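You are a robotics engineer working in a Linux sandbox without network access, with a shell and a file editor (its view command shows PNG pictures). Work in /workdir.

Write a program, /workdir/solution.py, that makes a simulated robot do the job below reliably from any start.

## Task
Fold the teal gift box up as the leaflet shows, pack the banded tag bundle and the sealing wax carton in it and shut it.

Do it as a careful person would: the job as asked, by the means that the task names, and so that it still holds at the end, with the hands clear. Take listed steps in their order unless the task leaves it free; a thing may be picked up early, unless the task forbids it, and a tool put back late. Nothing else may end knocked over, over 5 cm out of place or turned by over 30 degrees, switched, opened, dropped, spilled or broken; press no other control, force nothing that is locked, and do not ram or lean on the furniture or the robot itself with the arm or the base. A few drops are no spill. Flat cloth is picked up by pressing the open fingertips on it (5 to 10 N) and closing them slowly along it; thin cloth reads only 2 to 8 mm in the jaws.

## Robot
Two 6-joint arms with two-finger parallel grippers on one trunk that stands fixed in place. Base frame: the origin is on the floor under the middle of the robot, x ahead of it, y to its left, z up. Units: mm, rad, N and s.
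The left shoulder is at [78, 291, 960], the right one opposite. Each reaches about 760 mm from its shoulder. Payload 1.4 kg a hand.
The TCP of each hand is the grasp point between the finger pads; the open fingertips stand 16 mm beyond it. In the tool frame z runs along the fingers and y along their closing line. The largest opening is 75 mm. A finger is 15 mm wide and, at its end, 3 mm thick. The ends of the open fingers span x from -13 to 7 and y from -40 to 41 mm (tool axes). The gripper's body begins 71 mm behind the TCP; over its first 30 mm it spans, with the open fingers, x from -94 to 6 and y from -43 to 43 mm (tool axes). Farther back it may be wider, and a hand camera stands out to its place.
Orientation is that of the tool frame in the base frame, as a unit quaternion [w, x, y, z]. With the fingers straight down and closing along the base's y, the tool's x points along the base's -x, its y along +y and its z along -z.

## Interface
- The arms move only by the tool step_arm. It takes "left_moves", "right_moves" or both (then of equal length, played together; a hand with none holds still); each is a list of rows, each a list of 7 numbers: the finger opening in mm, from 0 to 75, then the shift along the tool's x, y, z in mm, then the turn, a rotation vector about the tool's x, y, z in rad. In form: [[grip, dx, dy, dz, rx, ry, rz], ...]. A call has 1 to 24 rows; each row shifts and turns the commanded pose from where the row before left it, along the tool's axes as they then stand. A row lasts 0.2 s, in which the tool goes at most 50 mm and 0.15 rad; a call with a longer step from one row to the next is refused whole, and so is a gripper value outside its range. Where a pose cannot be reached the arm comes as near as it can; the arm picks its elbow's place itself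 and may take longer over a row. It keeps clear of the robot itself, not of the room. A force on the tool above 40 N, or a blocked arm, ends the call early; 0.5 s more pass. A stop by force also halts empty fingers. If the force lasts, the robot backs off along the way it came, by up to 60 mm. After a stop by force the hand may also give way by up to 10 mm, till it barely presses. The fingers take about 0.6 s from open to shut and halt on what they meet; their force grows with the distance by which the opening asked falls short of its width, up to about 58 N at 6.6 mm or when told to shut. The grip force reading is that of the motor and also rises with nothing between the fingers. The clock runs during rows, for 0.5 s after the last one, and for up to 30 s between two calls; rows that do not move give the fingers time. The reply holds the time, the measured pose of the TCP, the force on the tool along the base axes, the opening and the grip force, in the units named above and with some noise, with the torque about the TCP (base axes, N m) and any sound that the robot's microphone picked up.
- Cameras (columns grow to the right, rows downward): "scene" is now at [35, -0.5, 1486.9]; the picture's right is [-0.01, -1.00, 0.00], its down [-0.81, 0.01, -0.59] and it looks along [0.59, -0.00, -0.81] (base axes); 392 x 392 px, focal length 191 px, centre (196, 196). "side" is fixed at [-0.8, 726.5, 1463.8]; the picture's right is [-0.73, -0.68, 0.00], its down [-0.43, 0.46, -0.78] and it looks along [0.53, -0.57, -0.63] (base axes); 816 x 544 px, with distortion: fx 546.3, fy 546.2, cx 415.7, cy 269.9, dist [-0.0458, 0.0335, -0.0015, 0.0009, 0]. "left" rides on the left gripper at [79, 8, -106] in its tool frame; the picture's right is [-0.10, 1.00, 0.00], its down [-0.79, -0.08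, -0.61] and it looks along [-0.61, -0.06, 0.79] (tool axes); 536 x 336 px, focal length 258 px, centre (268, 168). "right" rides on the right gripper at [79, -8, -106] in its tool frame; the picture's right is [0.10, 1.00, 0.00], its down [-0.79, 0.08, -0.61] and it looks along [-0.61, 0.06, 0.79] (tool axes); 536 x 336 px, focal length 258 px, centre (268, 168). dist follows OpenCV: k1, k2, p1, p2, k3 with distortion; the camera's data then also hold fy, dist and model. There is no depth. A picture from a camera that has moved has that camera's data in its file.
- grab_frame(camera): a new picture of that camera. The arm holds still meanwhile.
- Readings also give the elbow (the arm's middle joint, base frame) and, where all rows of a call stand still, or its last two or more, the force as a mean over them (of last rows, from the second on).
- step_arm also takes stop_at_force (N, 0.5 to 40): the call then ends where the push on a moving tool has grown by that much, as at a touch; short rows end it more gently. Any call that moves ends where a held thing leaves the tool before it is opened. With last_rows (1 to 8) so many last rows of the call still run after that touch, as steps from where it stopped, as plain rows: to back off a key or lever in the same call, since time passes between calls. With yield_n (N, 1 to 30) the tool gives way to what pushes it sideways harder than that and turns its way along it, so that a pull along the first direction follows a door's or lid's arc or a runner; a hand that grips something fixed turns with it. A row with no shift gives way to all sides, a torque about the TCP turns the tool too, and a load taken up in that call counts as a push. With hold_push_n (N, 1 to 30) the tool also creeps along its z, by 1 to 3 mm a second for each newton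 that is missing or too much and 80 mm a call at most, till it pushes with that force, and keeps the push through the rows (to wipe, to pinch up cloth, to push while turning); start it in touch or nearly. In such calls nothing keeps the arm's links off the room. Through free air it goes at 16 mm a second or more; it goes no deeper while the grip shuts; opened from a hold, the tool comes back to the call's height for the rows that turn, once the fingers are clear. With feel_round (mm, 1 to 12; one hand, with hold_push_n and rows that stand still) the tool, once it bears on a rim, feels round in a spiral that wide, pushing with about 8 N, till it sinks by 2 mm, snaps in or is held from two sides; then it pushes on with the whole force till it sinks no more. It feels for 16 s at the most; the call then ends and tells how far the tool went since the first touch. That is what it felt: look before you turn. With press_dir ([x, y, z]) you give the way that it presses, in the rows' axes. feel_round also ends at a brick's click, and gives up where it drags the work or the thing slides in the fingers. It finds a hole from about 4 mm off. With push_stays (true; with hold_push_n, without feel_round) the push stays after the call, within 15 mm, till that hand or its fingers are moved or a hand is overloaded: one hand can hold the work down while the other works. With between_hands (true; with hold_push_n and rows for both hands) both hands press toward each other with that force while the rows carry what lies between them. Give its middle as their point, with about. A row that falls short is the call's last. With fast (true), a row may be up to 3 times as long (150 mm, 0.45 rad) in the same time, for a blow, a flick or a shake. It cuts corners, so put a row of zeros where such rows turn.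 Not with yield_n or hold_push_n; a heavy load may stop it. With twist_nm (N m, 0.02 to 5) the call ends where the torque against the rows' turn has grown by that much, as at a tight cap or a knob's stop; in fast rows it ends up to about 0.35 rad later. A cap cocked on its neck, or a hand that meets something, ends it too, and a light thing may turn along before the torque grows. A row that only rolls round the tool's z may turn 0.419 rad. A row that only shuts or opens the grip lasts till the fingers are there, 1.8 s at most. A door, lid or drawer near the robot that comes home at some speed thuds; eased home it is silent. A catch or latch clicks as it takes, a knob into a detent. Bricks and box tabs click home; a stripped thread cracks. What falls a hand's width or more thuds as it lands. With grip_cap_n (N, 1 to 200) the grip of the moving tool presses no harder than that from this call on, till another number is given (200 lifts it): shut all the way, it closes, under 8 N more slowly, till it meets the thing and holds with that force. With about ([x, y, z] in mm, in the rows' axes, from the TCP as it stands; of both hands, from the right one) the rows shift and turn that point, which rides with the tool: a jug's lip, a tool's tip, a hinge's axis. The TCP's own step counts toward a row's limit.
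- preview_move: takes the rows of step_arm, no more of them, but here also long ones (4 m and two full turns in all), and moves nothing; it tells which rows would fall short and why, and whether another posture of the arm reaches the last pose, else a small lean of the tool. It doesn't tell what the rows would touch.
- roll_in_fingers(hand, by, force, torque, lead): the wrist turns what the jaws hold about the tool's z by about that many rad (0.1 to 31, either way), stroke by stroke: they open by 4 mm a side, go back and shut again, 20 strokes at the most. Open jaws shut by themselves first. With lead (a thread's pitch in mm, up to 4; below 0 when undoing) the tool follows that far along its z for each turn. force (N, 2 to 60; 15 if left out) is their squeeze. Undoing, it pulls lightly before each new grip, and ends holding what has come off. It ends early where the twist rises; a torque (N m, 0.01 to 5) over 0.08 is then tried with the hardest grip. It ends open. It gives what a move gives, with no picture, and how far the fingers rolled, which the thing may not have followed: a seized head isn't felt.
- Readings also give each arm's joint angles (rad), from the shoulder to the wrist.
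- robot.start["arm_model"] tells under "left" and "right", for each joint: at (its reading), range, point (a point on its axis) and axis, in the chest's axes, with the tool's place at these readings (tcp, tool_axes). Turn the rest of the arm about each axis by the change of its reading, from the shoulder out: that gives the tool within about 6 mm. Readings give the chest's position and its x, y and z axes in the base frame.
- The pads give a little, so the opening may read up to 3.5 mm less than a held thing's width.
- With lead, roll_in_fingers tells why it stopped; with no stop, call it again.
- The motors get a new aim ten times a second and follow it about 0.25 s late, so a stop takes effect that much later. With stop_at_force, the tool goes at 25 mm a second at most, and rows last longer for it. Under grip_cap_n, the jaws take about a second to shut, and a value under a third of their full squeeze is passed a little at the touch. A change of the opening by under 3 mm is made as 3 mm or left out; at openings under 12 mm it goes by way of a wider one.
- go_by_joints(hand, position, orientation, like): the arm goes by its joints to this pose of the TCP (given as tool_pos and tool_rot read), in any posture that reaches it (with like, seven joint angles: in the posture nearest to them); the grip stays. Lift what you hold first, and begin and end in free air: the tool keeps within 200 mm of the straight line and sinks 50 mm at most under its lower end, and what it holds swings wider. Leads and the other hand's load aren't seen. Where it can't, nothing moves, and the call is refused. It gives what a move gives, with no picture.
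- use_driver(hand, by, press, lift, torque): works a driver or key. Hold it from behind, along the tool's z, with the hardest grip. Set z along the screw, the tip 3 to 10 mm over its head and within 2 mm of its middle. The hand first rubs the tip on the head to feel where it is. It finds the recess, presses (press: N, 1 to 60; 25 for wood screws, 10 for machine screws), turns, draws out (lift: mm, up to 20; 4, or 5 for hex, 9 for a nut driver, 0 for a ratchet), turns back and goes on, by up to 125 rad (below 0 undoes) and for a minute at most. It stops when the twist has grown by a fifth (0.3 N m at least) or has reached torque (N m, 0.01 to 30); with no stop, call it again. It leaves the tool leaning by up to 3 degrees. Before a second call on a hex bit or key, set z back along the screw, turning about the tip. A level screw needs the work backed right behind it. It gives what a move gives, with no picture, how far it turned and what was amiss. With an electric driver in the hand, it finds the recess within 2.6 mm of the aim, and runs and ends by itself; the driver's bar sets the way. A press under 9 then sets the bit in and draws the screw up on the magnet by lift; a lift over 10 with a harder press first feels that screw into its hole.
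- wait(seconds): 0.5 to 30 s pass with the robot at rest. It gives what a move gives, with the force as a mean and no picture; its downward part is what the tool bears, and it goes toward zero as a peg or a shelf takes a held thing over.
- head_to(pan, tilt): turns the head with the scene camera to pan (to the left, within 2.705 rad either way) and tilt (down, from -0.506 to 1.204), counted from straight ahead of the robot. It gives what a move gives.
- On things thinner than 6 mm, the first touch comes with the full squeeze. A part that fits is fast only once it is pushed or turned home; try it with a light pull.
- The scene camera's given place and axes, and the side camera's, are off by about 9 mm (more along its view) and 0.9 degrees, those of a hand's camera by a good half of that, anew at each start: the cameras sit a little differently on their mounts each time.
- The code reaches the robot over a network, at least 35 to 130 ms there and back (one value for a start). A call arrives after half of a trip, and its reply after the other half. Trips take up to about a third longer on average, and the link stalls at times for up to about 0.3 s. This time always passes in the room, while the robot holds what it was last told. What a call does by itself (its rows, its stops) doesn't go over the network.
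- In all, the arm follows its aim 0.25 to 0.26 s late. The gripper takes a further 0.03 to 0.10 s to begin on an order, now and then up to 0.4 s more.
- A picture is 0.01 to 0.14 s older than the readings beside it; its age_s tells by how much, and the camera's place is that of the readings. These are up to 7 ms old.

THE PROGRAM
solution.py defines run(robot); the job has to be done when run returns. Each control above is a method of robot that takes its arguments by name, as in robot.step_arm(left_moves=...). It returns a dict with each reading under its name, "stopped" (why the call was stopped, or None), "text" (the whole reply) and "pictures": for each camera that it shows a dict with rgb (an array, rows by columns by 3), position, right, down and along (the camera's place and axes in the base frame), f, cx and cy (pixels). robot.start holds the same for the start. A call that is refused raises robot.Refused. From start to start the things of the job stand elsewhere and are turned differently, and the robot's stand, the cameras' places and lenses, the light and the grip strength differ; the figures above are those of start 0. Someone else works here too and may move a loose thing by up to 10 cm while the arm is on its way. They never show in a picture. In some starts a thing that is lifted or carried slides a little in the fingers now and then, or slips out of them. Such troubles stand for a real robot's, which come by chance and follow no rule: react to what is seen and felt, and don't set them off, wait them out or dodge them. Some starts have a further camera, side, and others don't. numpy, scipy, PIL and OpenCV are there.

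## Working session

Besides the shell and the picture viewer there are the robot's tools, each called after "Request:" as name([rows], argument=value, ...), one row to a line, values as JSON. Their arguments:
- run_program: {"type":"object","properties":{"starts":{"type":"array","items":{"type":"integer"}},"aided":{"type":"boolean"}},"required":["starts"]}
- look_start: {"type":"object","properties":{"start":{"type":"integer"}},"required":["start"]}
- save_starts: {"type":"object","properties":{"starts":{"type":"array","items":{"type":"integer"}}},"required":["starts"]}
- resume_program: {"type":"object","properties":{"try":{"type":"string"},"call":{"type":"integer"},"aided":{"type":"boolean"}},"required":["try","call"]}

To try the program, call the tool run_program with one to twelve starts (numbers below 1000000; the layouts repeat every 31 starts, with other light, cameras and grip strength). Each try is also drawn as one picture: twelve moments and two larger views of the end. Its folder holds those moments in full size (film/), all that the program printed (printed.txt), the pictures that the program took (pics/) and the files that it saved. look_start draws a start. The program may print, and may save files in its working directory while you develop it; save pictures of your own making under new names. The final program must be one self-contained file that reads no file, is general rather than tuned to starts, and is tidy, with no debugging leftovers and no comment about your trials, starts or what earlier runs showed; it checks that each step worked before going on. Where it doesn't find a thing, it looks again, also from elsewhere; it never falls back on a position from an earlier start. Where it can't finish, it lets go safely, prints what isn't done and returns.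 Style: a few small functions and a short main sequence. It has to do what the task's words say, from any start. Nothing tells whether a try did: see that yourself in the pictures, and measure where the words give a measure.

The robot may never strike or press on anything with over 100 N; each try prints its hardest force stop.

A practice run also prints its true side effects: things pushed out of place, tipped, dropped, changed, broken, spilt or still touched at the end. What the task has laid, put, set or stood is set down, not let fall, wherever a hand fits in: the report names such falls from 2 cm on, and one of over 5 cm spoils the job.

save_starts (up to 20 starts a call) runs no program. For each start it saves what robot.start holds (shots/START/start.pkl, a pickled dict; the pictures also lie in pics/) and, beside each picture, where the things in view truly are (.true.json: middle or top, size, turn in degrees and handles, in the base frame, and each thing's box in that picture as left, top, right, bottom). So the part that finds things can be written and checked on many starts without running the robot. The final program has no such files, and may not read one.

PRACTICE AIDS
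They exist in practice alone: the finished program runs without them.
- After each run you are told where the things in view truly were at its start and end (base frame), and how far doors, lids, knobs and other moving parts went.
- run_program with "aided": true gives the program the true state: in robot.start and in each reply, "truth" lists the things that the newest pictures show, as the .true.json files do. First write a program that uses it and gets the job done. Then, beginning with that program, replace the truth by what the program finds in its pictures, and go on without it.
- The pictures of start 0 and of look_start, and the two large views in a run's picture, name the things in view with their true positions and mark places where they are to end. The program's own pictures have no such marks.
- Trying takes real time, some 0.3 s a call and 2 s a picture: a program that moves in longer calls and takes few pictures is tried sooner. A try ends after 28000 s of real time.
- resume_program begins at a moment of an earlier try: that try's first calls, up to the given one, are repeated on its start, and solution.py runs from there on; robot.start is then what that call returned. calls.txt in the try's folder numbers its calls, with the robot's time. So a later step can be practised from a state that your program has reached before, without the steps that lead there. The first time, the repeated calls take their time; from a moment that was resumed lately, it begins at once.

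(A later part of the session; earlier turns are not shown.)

```bash
cd /workdir; cat src/c_see.py
```

```text
# ---------------------------------------------------------------- seeing

def camera_pose(picture):
    return pose(picture['position'], rot(rotvec(np.array([picture['right'], picture['down'], picture['along']]).T)))


def project(picture, points):
    """Pixels of points that are given in the camera's frame."""
    return points[..., :2] / np.maximum(points[..., 2:], 5) * picture['f'] + [picture['cx'] - .5, picture['cy'] - .5]


def along_normals(image, pixels, normals, steps, outside):
    at = pixels[:, None] + steps[None, :, None] * normals[:, None]
    return map_coordinates(image, [at[..., 1], at[..., 0]], order=1, cval=outside)


def rim_in_picture(picture, points, directions):
    """Pixels of rim points, the rim's normals there, and how a shift of a point moves it along its normal."""
    pixels = project(picture, points)
    run = project(picture, points + directions) - pixels
    normals = np.c_[-run[:, 1], run[:, 0]] / (norm(run, axis=1)[:, None] + 1e-9)
    depth = np.maximum(points[:, 2:], 5)
    return pixels, normals, np.c_[normals, -(normals * points[:, :2]).sum(1)[:, None] / depth] * picture['f'] / depth


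def robust_step(J, offsets, prior, pull, scale):
    """One Gauss-Newton step that heeds outliers little; gives the step and its information matrix."""
    step = np.zeros(J.shape[1])
    for _ in range(4):
        weights = 1 / (1 + ((offsets - J @ step) / scale) ** 2) / (2 * scale) ** 2
        information = J.T @ (J * weights[:, None]) + prior
        step = np.linalg.solve(information, J.T @ (weights * offsets) - pull)
    return step, information


FINGER = np.array([(7.4, 56.8, -42.5), (7.4, 51.9, -30.5), (7.4, 46.7, -18.5), (7.4, 43.4, -6.5), (7.4, 41.6, 5.5), (7.4, 40, 13.5),
                   (7.4, 37.5, 13.5), (-3.5, 37.5, 13.5), (-11.2, 37.5, 5.5), (-20.4, 37.5, -6.5), (-28, 37.5, -18.5),
                   (-35.9, 37.5, -30.5), (-44.5, 37.5, -42.5)])


def find_mount(picture, hand):
    """Where a hand's camera truly sits on the tool, from the outline of the open fingers in its picture."""
    s = SIDE[hand]
    T = inv(pose((79.3, 7.3 * s, -106.2), rot(rotvec(np.array([[-.098 * s, -.788, -.608], [.995, -.077 * s, -.06 * s], [0, -.611, .792]])))))
    points, directions = [], []
    for side in (-1, 1):
        for a, b in zip(FINGER[:-1] * (1, side, 1), FINGER[1:] * (1, side, 1)):
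            n = max(2, int(norm(b - a) / 2.5))
            points += [a + (b - a) * (i + .5) / n for i in range(n)]
            directions += [(b - a) * side / norm(b - a)] * n
    green = cv2.GaussianBlur(picture['rgb'][..., 1].astype(np.float32), (0, 0), .7)
    prior, total = np.diag(vec(5, 5, 5, .008, .008, .008) ** -2), np.zeros(6)
    for reach in (24, 20, 14, 10, 7, 5, 3, 3):
        X = apply(T, points)
        pixels, normals, G = rim_in_picture(picture, X, directions @ T[:3, :3].T)
        steps = np.arange(-reach - 1, reach + 1.1, .25)
        shade = along_normals(green, pixels, normals, steps, np.nan)
        rise = np.nan_to_num(shade[:, 8:] - shade[:, :-8])
        contrast = rise / (np.nan_to_num(shade[:, :-8]) + 30)
        rise *= abs(np.arange(rise.shape[1]) - contrast.argmax(1)[:, None]) <= 8
        weights = np.maximum(rise - .5 * rise.max(1)[:, None], 0) + 1e-9
        offsets, ok = weights @ steps[4:-4] / weights.sum(1), contrast.max(1) > .2
        step, _ = robust_step(np.c_[G, np.cross(X, G)][ok], offsets[ok], prior, prior @ total, max(reach / 4, .6))
        total += step
        T = nudge(step) @ T
    return inv(T)


def tealness(rgb):
    r, g, b = cv2.split(cv2.GaussianBlur(rgb.astype(np.float32), (0, 0), .6))
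    return (np.minimum(g, 1.15 * b) - r) / (g + 25), (g + b) / 2 - r


def first_hit(frames, points):
    """For the ray through each point, at what share of the way to it each panel is met; inf where it is not."""
    met = np.full((len(frames), len(points)), np.inf)
    for i, (name, M) in enumerate(frames.items()):
        rays, eye, (normals, levels) = points @ M[:3, :3], -M[:3, 3] @ M[:3, :3], EDGES[name]
        for z in (-HALF, HALF):
            share = (z - eye[2]) / (rays[:, 2] + 1e-9)
            inside = ((eye[:2] + share[:, None] * rays[:, :2]) @ normals < levels + .3).all(1) & (share > 0)
            met[i] = np.where(inside, np.minimum(met[i], share), met[i])
    return met


def visible_rim(picture, T, angles, wanted=PANELS):
    """Where a camera sees teal end (T: box to camera): points, the rim's directions, and the panels' numbers."""
    frames, parts = {name: T @ F for name, F in panel_frames(angles).items()}, []
    for i, (name, M) in enumerate(frames.items()):
        if name in wanted:
            rim, face = RIMS[name], np.sign(-M[:3, 3] @ M[:3, 2])
            X = apply(M, raised(rim, face * HALF))
            facing = -((rim[:, [3, 2]] * (1, -1)) @ M[:3, :2].T * X).sum(1) / norm(X, axis=1)
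            parts.append(np.c_[X, face * rim[:, 2:4] @ M[:3, :2].T, np.full(len(X), i), facing, rim[:, 4], abs(M[:3, 3] @ M[:3, 2]) / norm(X, axis=1)])
    rim = np.vstack(parts)
    pixels, (height, width) = project(picture, rim[:, :3]), picture['teal'].shape
    rim = rim[(rim[:, 2] > 30) & (pixels > 4).all(1) & (pixels < (width - 5, height - 5)).all(1) & (rim[:, 9] * picture['f'] > .08 * rim[:, 2])]
    X, directions, panels = rim[:, :3], rim[:, 3:6], rim[:, 6].astype(int)
    pixels, normals, _ = rim_in_picture(picture, X, directions)
    thick = 2 * HALF * np.maximum(rim[:, 7], 0) * picture['f'] / X[:, 2]
    past = np.c_[normals * (thick[:, None] + 3) / picture['f'], np.zeros(len(X))] * X[:, 2:]
    before, beyond = np.split(first_hit(frames, np.vstack([X, X + past])), 2, axis=1)
    before[panels, np.arange(len(X))] = np.inf
    ok = (before.min(0) > 1 - 3 / X[:, 2]) & (np.isinf(beyond.min(0)) | (rim[:, 8] * thick > 1.5))
    ok &= np.isfinite(along_normals(picture['teal'], pixels, normals, vec(-3, 0, 3), np.nan)).all(1)
    return X[ok], directions[ok], panels[ok]


def teal_ends(picture, pixels, normals, reach):
    """How far along each normal the teal ends; nan where it does not."""
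    steps = np.arange(-reach - 3, reach + 3.1, .5)
    teal, blue = (along_normals(picture[key], pixels, normals, steps, np.nan) for key in ('teal', 'blue'))
    a, b, c = (blue[:, i:i - 12 or None] - blue[:, i + 4:i - 8] for i in (3, 4, 5))
    within, after = teal[:, 1:-11], np.minimum(np.minimum(teal[:, 8:-4], teal[:, 10:-2]), teal[:, 12:])
    hit = (b >= a) & (b > c) & (b > .35 * blue[:, 1:-11]) & (within > .14) & (after < .35 * within)
    offsets = np.where(hit, steps[6:-6] + .25 * (c - a) / np.where(hit, 2 * b - a - c, 1), np.inf)
    offsets = offsets[np.arange(len(offsets)), abs(offsets).argmin(1)]
    return np.where(np.isfinite(offsets), offsets, np.nan)


CARRIES = np.array([[crease in lineage(name) for crease in CREASES] for name in PANELS])


class Fit:
    """Fits the box to one picture. z holds a nudge of its pose in the camera's frame, then the changes of the angles."""

    def __init__(self, picture, T, angles, spread):
        self.picture, self.T, self.angles, self.spread, self.prior = picture, T, angles, spread, inv(spread)

    def state(self, z):
        return nudge(z[:6]) @ self.T, dict(zip(CREASES, self.angles + z[6:]))

    def agreement(self, z, wanted=PANELS):
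        """How many rim points are met, and how many should be in view."""
        X, directions, _ = visible_rim(self.picture, *self.state(z), wanted)
        pixels, normals, _ = rim_in_picture(self.picture, X, directions)
        return np.nansum(np.exp(-(teal_ends(self.picture, pixels, normals, 3) / 1.8) ** 2)) if len(X) else 0, len(X)

    def score(self, z, wanted=PANELS):
        met, seen = self.agreement(z, wanted)
        return met - .4 * seen - .5 * z @ self.prior @ z

    def refine(self, z, reaches):
        """Draws the rim to the nearest ends of teal within a shrinking reach; gives z and its information matrix."""
        information = self.prior
        for reach in reaches:
            T, angles = self.state(z)
            X, directions, panels = visible_rim(self.picture, T, angles)
            if len(X) < 10:
                break
            pixels, normals, G = rim_in_picture(self.picture, X, directions)
            J, frames = np.c_[G, np.cross(X - z[:3], G), CARRIES[panels]], panel_frames(angles)
            for i, name in enumerate(CREASES):
                M, (_, point, axis, _) = T @ frames[name], PANELS[name]
                J[:, 6 + i] *= np.radians((X - apply(M, (*point, 0))) @ np.cross(np.eye(3), M[:3, :2] @ axis).T * G).sum(1)
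            offsets = teal_ends(self.picture, pixels, normals, reach)
            ok = np.isfinite(offsets)
            step, information = robust_step(J[ok], offsets[ok], self.prior, self.prior @ z, max(reach / 4, .7))
            z = z + step
        return z, information

    def scan(self, z):
        """Tries each doubtful crease at all its likely angles."""
        for i, name in enumerate(CREASES):
            spread, unit = np.sqrt(self.spread[6 + i, 6 + i]), np.arange(len(z)) == 6 + i
            if spread > 2.5:
                carried = [other for other in PANELS if name in lineage(other)]
                trials = np.r_[z[6 + i], np.linspace(-2.8, 2.8, min(int(3 * spread), 45)) * spread]
                z = max((np.where(unit, max(turn, -self.angles[i]), z) for turn in trials), key=lambda t: self.score(t, carried))
        return z

    def solve(self):
        """The best z of up to a few beginnings, with its information matrix."""
        X = visible_rim(self.picture, *self.state(np.zeros(len(self.spread))))[0]
        X = X if len(X) else self.T[None, :3, 3]
        moves = np.array([np.c_[np.eye(3), np.cross(np.eye(3), p).T] * self.picture['f'] / max(p[2], 60) for p in X[::10]])[:, :2]
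        reach = np.clip(2.5 * np.sqrt((moves @ self.spread[:6, :6] * moves).sum(2).max(1)).mean(), 8, 50)
        reaches, root, chance, found = [int(r) for r in np.geomspace(reach, 4, 6)], np.linalg.cholesky(self.spread), np.random.default_rng(0), []
        for attempt in range(5):
            z = self.refine(root @ chance.normal(size=len(root)) * (attempt > 0), reaches)[0]
            found.append(self.refine(self.scan(z), (6, 4, 3, 3)))
            met, seen = self.agreement(found[-1][0])
            if met > .72 * seen:
                break
        return max(found, key=lambda fit: self.score(fit[0]))


class Belief:
    """A Kalman filter over the errors of both arms and of the scene camera, the box's place and its creases' angles."""
    ARM = {LEFT: 0, RIGHT: 27}
    SCENE, PLACE, ANGLE = 54, 60, 63
    LOCAL = [1.2] * 3 + [.005] * 3

    def __init__(self, mounts):
        arm = [.035] * 6 + [.003, .003, .008] + [2] * 3 + [.015] * 3 + [3] * 3 + [.008] * 3 + self.LOCAL
        spread = vec(*arm, *arm, 7, 7, 12, .015, .015, .015, 100, 100, 30, *[.3] * len(CREASES))
        self.x, self.P, self.mounts = np.zeros(len(spread)), np.diag(spread ** 2), mounts

    def errors(self, hand, x=None):
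        """An arm's joint offsets, sag, tool error (with what is peculiar to this posture) and base error."""
        e = (self.x if x is None else x)[self.ARM[hand]:]
        return e[:6], e[6:9], nudge(e[9:15] + e[21:27]), pose(SHOULDER[hand]) @ nudge(e[15:21]) @ pose(-SHOULDER[hand])

    def tool(self, hand, q, x=None):
        """Where the tool truly is at these joint readings."""
        offsets, sag, tool, base = self.errors(hand, x)
        return base @ forward(hand, q + offsets + np.r_[0, sag * weight_torques(hand, q), 0, 0]) @ tool

    def joints(self, hand, T):
        """The joint readings at which the tool truly has that pose."""
        offsets, sag, tool, base = self.errors(hand)
        q = backward(hand, inv(base) @ T @ inv(tool)) - offsets
        return q - np.r_[0, sag * weight_torques(hand, q), 0, 0]

    def camera(self, picture, x=None):
        x = self.x if x is None else x
        if picture['name'] == 'scene':
            return camera_pose(picture) @ nudge(x[self.SCENE:self.PLACE])
        return self.tool(picture['name'], picture['joints'], x) @ self.mounts[picture['name']]

    @property
    def place(self):
        return self.x[self.PLACE:self.ANGLE]

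    def box(self, x=None):
        return flat_pose(*(self.x if x is None else x)[self.PLACE:self.ANGLE])

    def angles(self):
        return dict(zip(CREASES, self.x[self.ANGLE:]))

    def doubt(self, name):
        return np.sqrt(self.P.diagonal()[self.ANGLE + CREASES.index(name)])

    def assume(self, first, values, spreads):
        for i, (value, spread) in enumerate(zip(values, spreads), first):
            self.P[i, :] = self.P[:, i] = 0
            self.x[i], self.P[i, i] = value, spread ** 2

    def expect(self, name, angle, spread):
        self.assume(self.ANGLE + CREASES.index(name), [angle], [spread])

    def new_posture(self, hand):
        self.assume(self.ARM[hand] + 21, np.zeros(6), self.LOCAL)

    def unsettle(self, shift, turn):
        """The box may have moved by about so much, and its creases may have crept."""
        loose = np.arange(self.PLACE, len(self.x))
        self.P[loose, loose] += vec(shift, shift, turn, *[.012 * abs(a) + .1 for a in self.x[self.ANGLE:]]) ** 2

    def learn(self, measure, value, spread):
        """Takes in that measure(x) is about `value`."""
        now = measure(self.x)
        H = np.array([(measure(self.x + 1e-4 * unit) - now) / 1e-4 for unit in np.eye(len(self.x))])
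        gain = self.P @ H / (H @ self.P @ H + spread ** 2)
        self.x, self.P = self.x + gain * (value - now), self.P - np.outer(gain, H @ self.P)

    def see(self, picture):
        """Takes in a picture if the box in it is about as believed; gives the counts of rim points met and in view."""
        T = inv(self.camera(picture)) @ self.box()

        def change(x):
            D = inv(self.camera(picture, x)) @ self.box(x) @ inv(T)
            return np.r_[D[:3, 3], rotvec(D[:3, :3] * 1.) if abs(D[:3, :3] - np.eye(3)).max() > 1e-3 else (D[2, 1], D[0, 2], D[1, 0]), (x - self.x)[self.ANGLE:]]

        A = np.array([change(self.x + 1e-4 * unit) / 1e-4 for unit in np.eye(len(self.x))]).T
        spread = A @ self.P @ A.T + np.diag(vec(.3, .3, .4, .0012, .0012, .002, *[.01] * len(CREASES)) ** 2)
        fit = Fit(picture, T, self.x[self.ANGLE:], spread)
        z, information = fit.solve()
        met, seen = fit.agreement(z)
        if met >= max(12, .5 * seen):
            gain = self.P @ A.T @ fit.prior
            x = self.x + gain @ z
            self.x, self.P = x + gain @ (A @ (x - self.x) - change(x)), self.P - gain @ (spread - inv(information)) @ gain.T
        return met, seen
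```

```bash
cd /workdir; cat src/d_move.py src/e_find.py
```

```text
# ---------------------------------------------------------------- moving

STICTION = vec(4, 10, 8, 6, 6, 5) / 1000        # rad by which each joint trails its aim
STIFFNESS = vec(80, 80, 80, 10, 10, 10)         # N m per rad
FINGERTIPS = (0, 0, TIP)
APART = 45                                      # mm that the arms keep between them


class Aim:
    """A point of the tool at a place, with the tool's axes, its opening and the force it pushes with; `pace` is in mm a row."""

    def __init__(self, place, axes, opening=None, point=FINGERTIPS, push=(0, 0, 0), pace=40):
        self.place, self.axes, self.opening = vec(*place), axes, opening
        self.point, self.push, self.pace = vec(*point), vec(*push), pace

    def tool(self):
        return pose(self.place - self.axes @ self.point, self.axes)

    def balls(self, coarse=False):
        return moved(self.tool(), hand_balls(round(self.opening), coarse))

    def but(self, **changes):
        return Aim(**{**vars(self), **changes})

    def shifted(self, *by):
        return self.but(place=self.place + by)

    def seen_from(self, frame):
        return self.but(place=apply(frame, self.place), axes=frame[:3, :3] @ self.axes, push=frame[:3, :3] @ self.push)


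class Arm:
    """Turns wanted joint angles into rows, allowing for the joints' friction and give."""

    def __init__(self, hand):
        self.hand, self.slack, self.bias = hand, np.zeros(6), np.zeros(6)

    def read(self, reply):
        w, *axis = vec(*reply[self.hand + '_tool_rot'])
        turn = 2 * np.arctan2(norm(axis), w) * vec(*axis) / max(norm(axis), 1e-9)
        self.measured = pose(reply[self.hand + '_tool_pos'], rot(turn))
        self.q, self.width = backward(self.hand, self.measured), reply[self.hand + '_gripper_width']

    def start_afresh(self):
        self.wanted, self.command, self.push = self.q, self.measured, np.zeros(3)

    def bearable(self, q, point, push):
        """As much of a push as the arm can keep up between calls without counting as blocked."""
        lead = forward(self.hand, q + joint_torques(self.hand, q, point, push) / STIFFNESS) - forward(self.hand, q)
        return push * min(1, 82 / max(norm(lead[:3, 3]), 1))

    def command_for(self, q, point, push):
        self.slack = np.clip(self.slack + (q - self.wanted) / .002, -1, 1)
        self.wanted, self.push = q, push
        return forward(self.hand, q + STICTION * self.slack + self.bias + joint_torques(self.hand, q, point, push) / STIFFNESS)

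    def rows_needed(self, command, speed):
        D = inv(self.command) @ command
        return int(max(norm(D[:3, 3]) / 49, norm(rotvec(D[:3, :3])) / .148) / speed) + 1

    def rows_to(self, command, count):
        rows = []
        for left in range(count, 0, -1):
            D = inv(self.command) @ command
            row = np.r_[np.round(D[:3, 3] / left, 1), np.round(rotvec(D[:3, :3]) / left, 3)]
            self.command = self.command @ nudge(row)
            rows.append([float(self.opening), *map(float, row)])
        return rows


class Rig:
    """The robot, with what is known of it and of the box."""

    def __init__(self, robot):
        self.robot, self.arms = robot, {h: Arm(h) for h in HANDS}
        pictures = robot.start['pictures']
        self.take(robot.start)
        for arm in self.arms.values():
            arm.start_afresh()
            arm.opening = 75
        self.given_mounts = {h: inv(self.arms[h].measured) @ camera_pose(pictures[h]) for h in HANDS}
        self.belief = Belief({h: find_mount(pictures[h], h) for h in HANDS})

    def take(self, reply):
        self.reply = reply
        for arm in self.arms.values():
            arm.read(reply)

    def tool(self, hand):
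        return self.belief.tool(hand, self.arms[hand].q)

    def aimed(self, hand):
        return self.belief.tool(hand, self.arms[hand].wanted)

    def play(self, path, speed=1, **options):
        """Runs a list of {hand: (joints, opening, point, push)}; tells whether every row was done."""
        rows = {h: [] for h in path[0]}
        path = path[:-1] + [{h: (q, opening, point, self.arms[h].bearable(q, point, push)) for h, (q, opening, point, push) in path[-1].items()}]
        for moment in path:
            commands = {}
            for h, (q, opening, point, push) in moment.items():
                self.arms[h].opening = opening
                commands[h] = self.arms[h].command_for(q, point, push)
            count = max(self.arms[h].rows_needed(commands[h], speed) for h in rows)
            for h in rows:
                rows[h] += self.arms[h].rows_to(commands[h], count)
        if speed > 1:
            options['fast'] = True
        for i in range(0, len(next(iter(rows.values()))), 24):
            self.take(self.robot.step_arm(**{h + '_moves': r[i:i + 24] for h, r in rows.items()}, **options))
            short = [h for h in rows if self.reply['stopped'] or any(key.startswith(h + ' hand') for key in self.reply)]
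            if short:
                for h in short if i + 24 >= len(rows[short[0]]) else rows:
                    self.arms[h].start_afresh()
                return False
        return True

    def go(self, ways, frame=None, **options):
        """Takes each hand straight through its list of aims, both in step. Aims are in the box's frame unless another is given."""
        frame = self.belief.box() if frame is None else frame
        now = {h: (self.aimed(h), self.arms[h].push, self.arms[h].opening) for h in ways}
        path = []
        for k in range(max(map(len, ways.values()))):
            legs, count = {}, 1
            for h, way in ways.items():
                aim, (T, push, opening) = way[min(k, len(way) - 1)].seen_from(frame), now[h]
                start, turn = apply(T, aim.point), rotvec(aim.axes @ T[:3, :3].T)
                count = max(count, norm(aim.place - start) / aim.pace, norm(aim.tool()[:3, 3] - T[:3, 3]) / 40,
                            norm(turn) / min(.12, aim.pace / 250), norm(aim.push - push) / 6)
                legs[h] = (aim, start, T[:3, :3], turn, push)
                now[h] = (aim.tool(), aim.push, opening if aim.opening is None else aim.opening)
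            for t in np.linspace(0, 1, int(np.ceil(count - 1e-3)) + 1)[1:]:
                path.append({h: (self.belief.joints(h, aim.but(place=start + t * (aim.place - start), axes=rot(t * turn) @ R).tool()),
                                 now[h][2], aim.point, push + t * (aim.push - push))
                             for h, (aim, start, R, turn, push) in legs.items()})
        return self.play(path, **options)

    def settle(self, hand):
        """Learns from a rest in free air by how much the arm misses its aim."""
        arm = self.arms[hand]
        arm.bias = np.clip(arm.bias + .5 * (arm.wanted - arm.q), -.012, .012)

    def reachable_above(self, hand, T, height):
        """Joint angles with the fingertips above those of T, leant outward as far as the wrist needs."""
        tips = apply(T, FINGERTIPS)
        tips[2] = max(tips[2], TABLE + height)
        out = tips - SHOULDER[hand]
        heading, best = np.degrees(np.arctan2(out[1], out[0])), None
        for lean in (*range(0, 61, 5), *range(-5, -31, -5)):
            q = self.belief.joints(hand, Aim(tips, leaning(lean, heading) @ T[:3, :3]).tool())
            if best is None or joint_room(q) > joint_room(best):
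                best = q
            if joint_room(q) > .06:
                break
        return best

    def between(self, hand, start, goal):
        """Joint angles from one posture to another, never lower than the line between both ends."""
        ends = [apply(forward(hand, q), FINGERTIPS) for q in (start, goal)]
        way = []
        for t in np.linspace(0, 1, int(max(abs(goal - start).max() / .2, norm(ends[1] - ends[0]) / 50)) + 2)[1:]:
            q = start + t * (goal - start)
            T = forward(hand, q)
            sunk = (1 - t) * ends[0][2] + t * ends[1][2] - apply(T, FINGERTIPS)[2]
            higher = backward(hand, pose((0, 0, sunk)) @ T)
            way.append(higher if sunk > 1 and joint_room(higher) > .02 else q)
        return way

    def commanded_balls(self, hand):
        arm = self.arms[hand]
        return arm_balls(hand, backward(hand, arm.command), arm.opening)

    def route(self, hand, goal, opening):
        """A way to those joint angles that keeps clear of the robot, the other arm and the box."""
        start, other = self.arms[hand].wanted, self.commanded_balls(OTHER[hand])
        frames, to_box, best = panel_frames(self.belief.angles()), inv(self.belief.box()), (-np.inf, None)

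        def room(q):
            balls, own = arm_balls(hand, q, opening), moved(to_box @ self.belief.tool(hand, q), hand_balls(round(opening), True))
            return min(body_room(hand, balls), gap(balls, other) - APART, box_gap(own, frames) - 8)

        def aside(q, swing, up):
            return self.reachable_above(hand, pose((0, 0, up)) @ self.belief.tool(hand, q - vec(swing, 0, 0, 0, 0, 0)), 0)

        enough = min(room(start), room(goal), 0) - 1
        for swing, up in ((0, 0), (.25, 0), (0, 80), (.5, 40), (.25, 150), (.8, 100), (.5, 220)):
            stops = [start, aside(start, swing, up), aside(goal, swing, up), goal] if swing or up else [start, goal]
            way = [q for a, b in zip(stops, stops[1:]) for q in self.between(hand, a, b)]
            least = min(map(room, way))
            if least > best[0] and min(map(joint_room, way)) > -.02:
                best = (least, way)
            if best[0] > enough:
                break
        return best[1] or [goal]

    def rise(self, hand, height):
        """Lifts a hand straight up if its fingertips are lower than that."""
        if apply(self.aimed(hand), FINGERTIPS)[2] < TABLE + height - 3:
            T = self.belief.tool(hand, self.reachable_above(hand, self.aimed(hand), height))
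            self.go({hand: [Aim(apply(T, FINGERTIPS), T[:3, :3])]}, pose())

    def travel(self, hand, aim, height=80, frame=None):
        """Takes a hand over the top of the box to rest above an aim."""
        frame = self.belief.box() if frame is None else frame
        self.rise(hand, min(height, 80))
        opening = self.arms[hand].opening if aim.opening is None else aim.opening
        way = self.route(hand, self.reachable_above(hand, frame @ aim.tool(), height), opening)
        done = self.play([{hand: (q, opening, FINGERTIPS, np.zeros(3))} for q in way + way[-1:]], 2)
        if done:
            self.settle(hand)
        return done

    def park(self, *hands):
        for h in hands:
            self.travel(h, Aim((290, 470 * SIDE[h], TABLE + 190), hand_axes(90 + 35 * SIDE[h], 20, 35 * SIDE[h])), 190, pose())

    def picture(self, camera):
        picture = dict(self.robot.grab_frame(camera=camera)['pictures'][camera], name=camera)
        if camera in HANDS:
            picture['joints'] = backward(camera, camera_pose(picture) @ inv(self.given_mounts[camera]))
        picture['arms'] = {h: (arm.q, arm.width) for h, arm in self.arms.items()}
        return self.prepared(picture)

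    def prepared(self, picture):
        """Adds to a picture how teal each pixel is, with nan where the robot's own arms may be."""
        hidden, to_camera = np.zeros(picture['rgb'].shape[:2], np.uint8), inv(self.belief.camera(picture))
        for h, (q, width) in picture['arms'].items():
            balls = moved(to_camera @ self.belief.tool(h, q) @ inv(forward(h, q)), arm_balls(h, q, width, False))
            for ball in balls[balls[:, 2] > 50 + balls[:, 3]]:
                radius = (ball[3] + (1.5 if h == picture['name'] else 8)) * picture['f'] * norm(ball[:3]) / ball[2] ** 2
                cv2.circle(hidden, tuple(int(v) for v in project(picture, ball[:3])), int(radius) + 1, 1, -1)
        if picture['name'] in HANDS:
            hidden[int(project(picture, apply(inv(self.belief.mounts[picture['name']]), (8, 0, -63)))[1]):] = 1
        else:
            platform = apply(to_camera, [(x, y, 860) for x, y in ((160, 416), (160, -416), (0, -416), (0, 416))])
            cv2.fillConvexPoly(hidden, project(picture, platform).astype(np.int32), 1)
        picture['teal'], picture['blue'] = tealness(picture['rgb'])
        picture['teal'][hidden > 0] = np.nan
        return picture

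    def look(self, camera, picture=None):
        """Updates the belief from one picture; tells whether the box was seen as believed."""
        picture = picture or self.picture(camera)
        met, seen = self.belief.see(picture)
        self.last_fit = (picture, met, seen)
        return met >= max(12, .5 * seen)


# ---------------------------------------------------------------- finding things

def seen_at(rig, picture, image, points, outside=np.nan):
    """The values of an image at the pixels that show these points of the base frame."""
    pixels = project(picture, apply(inv(rig.belief.camera(picture)), points))
    return map_coordinates(image, [pixels[..., 1], pixels[..., 0]], order=1, cval=outside)


def best_place(rig, picture, image, inner, outer, *ranges):
    """The (x, y, yaw) at which an image is highest at the inner points and lowest at the outer ones, with that contrast."""
    shifts, best = raised(list(product(*ranges[:2])), TABLE), (-np.inf, None)
    for yaw in ranges[2]:
        values = seen_at(rig, picture, image, shifts[:, None] + apply(flat_pose(0, 0, yaw, 0), np.vstack([inner, outer])), 0)
        scores = values[:, :len(inner)].mean(1) - values[:, len(inner):].mean(1)
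        if scores.max() > best[0]:
            best = (scores.max(), vec(*shifts[scores.argmax(), :2], yaw))
    return best


def find_box(rig, picture, middle, reach):
    """Searches a scene picture for the box, folded as it is believed to be."""
    frames = panel_frames(rig.belief.angles())
    inner = np.vstack([apply(frames[name], raised(.85 * rim[::8, :2] + .15 * rim[:, :2].mean(0))) for name, rim in RIMS.items()])
    T = inv(rig.belief.camera(picture)) @ flat_pose(*middle)
    ring = raised([(u, v) for u in range(-190, 191, 18) for v in range(-240, 391, 18)])
    met = [np.isfinite(first_hit({name: T @ F for name, F in frames.items()}, apply(T, ring + (*step, 0))).min(0))
           for step in ((0, 0), (28, 0), (-28, 0), (0, 28), (0, -28))]
    teal = np.where(np.isnan(picture['teal']), .4, picture['teal'] > .14)
    ranges = [np.arange(m - r, m + r + 1, step) for m, r, step in zip(middle, reach, (14, 14, 6))]
    contrast, place = best_place(rig, picture, teal, inner, ring[~met[0] & np.any(met[1:], 0)], *ranges)
    if contrast > .35:
        rig.belief.assume(Belief.PLACE, place, (14, 14, 4))
    return contrast > .35 and rig.look('scene', picture)


class Table:
    """Where the table's near edge runs and where its top is free, from a scene picture of the flat blank."""
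    CELL, CORNER, SHAPE = 5, vec(100, -600), (160, 280)

    def __init__(self, rig, picture):
        cells = raised(self.CORNER + self.CELL * np.indices(self.SHAPE).reshape(2, -1).T, TABLE)
        r, g, b, teal = (seen_at(rig, picture, image, cells).reshape(self.SHAPE)
                         for image in (*cv2.split(picture['rgb'].astype(np.float32)), picture['teal']))
        blank = np.zeros(self.SHAPE, np.uint8)
        for _, _, _, outline in PANELS.values():
            cv2.fillConvexPoly(blank, np.round(self.index(apply(rig.belief.box(), raised(outline)))[:, ::-1]).astype(np.int32), 1)
        away, yellow = distance_transform_edt(blank == 0) * self.CELL, (2 * g - r - b) / (r + g + 20)
        usual = np.nanpercentile(yellow[(away > 15) & (away < 60) & (teal < 0)], 70)
        self.bare = (teal < .05) & ((yellow > .55 * usual) | (np.minimum(r, g) > 246))
        self.edge = self.near_edge(binary_opening(self.bare, np.ones((4, 4))), away > 15)
        taken = ~self.bare & (away > 15) & np.isfinite(teal) & (self.inside(cells).reshape(self.SHAPE) > 20)
        self.free = distance_transform_edt(~binary_opening(taken, np.ones((3, 3)))) * self.CELL

    def index(self, points):
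        return (points[..., :2] - self.CORNER) / self.CELL

    def near_edge(self, bare, uncovered):
        """The line x = a + b y on which most columns of the map begin to be table."""
        first, columns = bare.argmax(0), np.arange(self.SHAPE[1])
        ok = bare.any(0) & uncovered[np.maximum(first - 1, 0), columns]
        x, y = (self.CORNER + self.CELL * np.c_[first, columns][ok]).T
        lines = product(np.arange(120, 500, 3), np.linspace(-.25, .25, 51))
        return max(lines, key=lambda line: (abs(x - line[0] - line[1] * y) < 6).sum())

    def inside(self, points):
        """How far points lie beyond the near edge."""
        return points[..., 0] - self.edge[0] - self.edge[1] * points[..., 1]

    def room(self, points):
        """How far points lie from other things."""
        return map_coordinates(self.free, np.moveaxis(self.index(points), -1, 0), order=1, mode='nearest')
```

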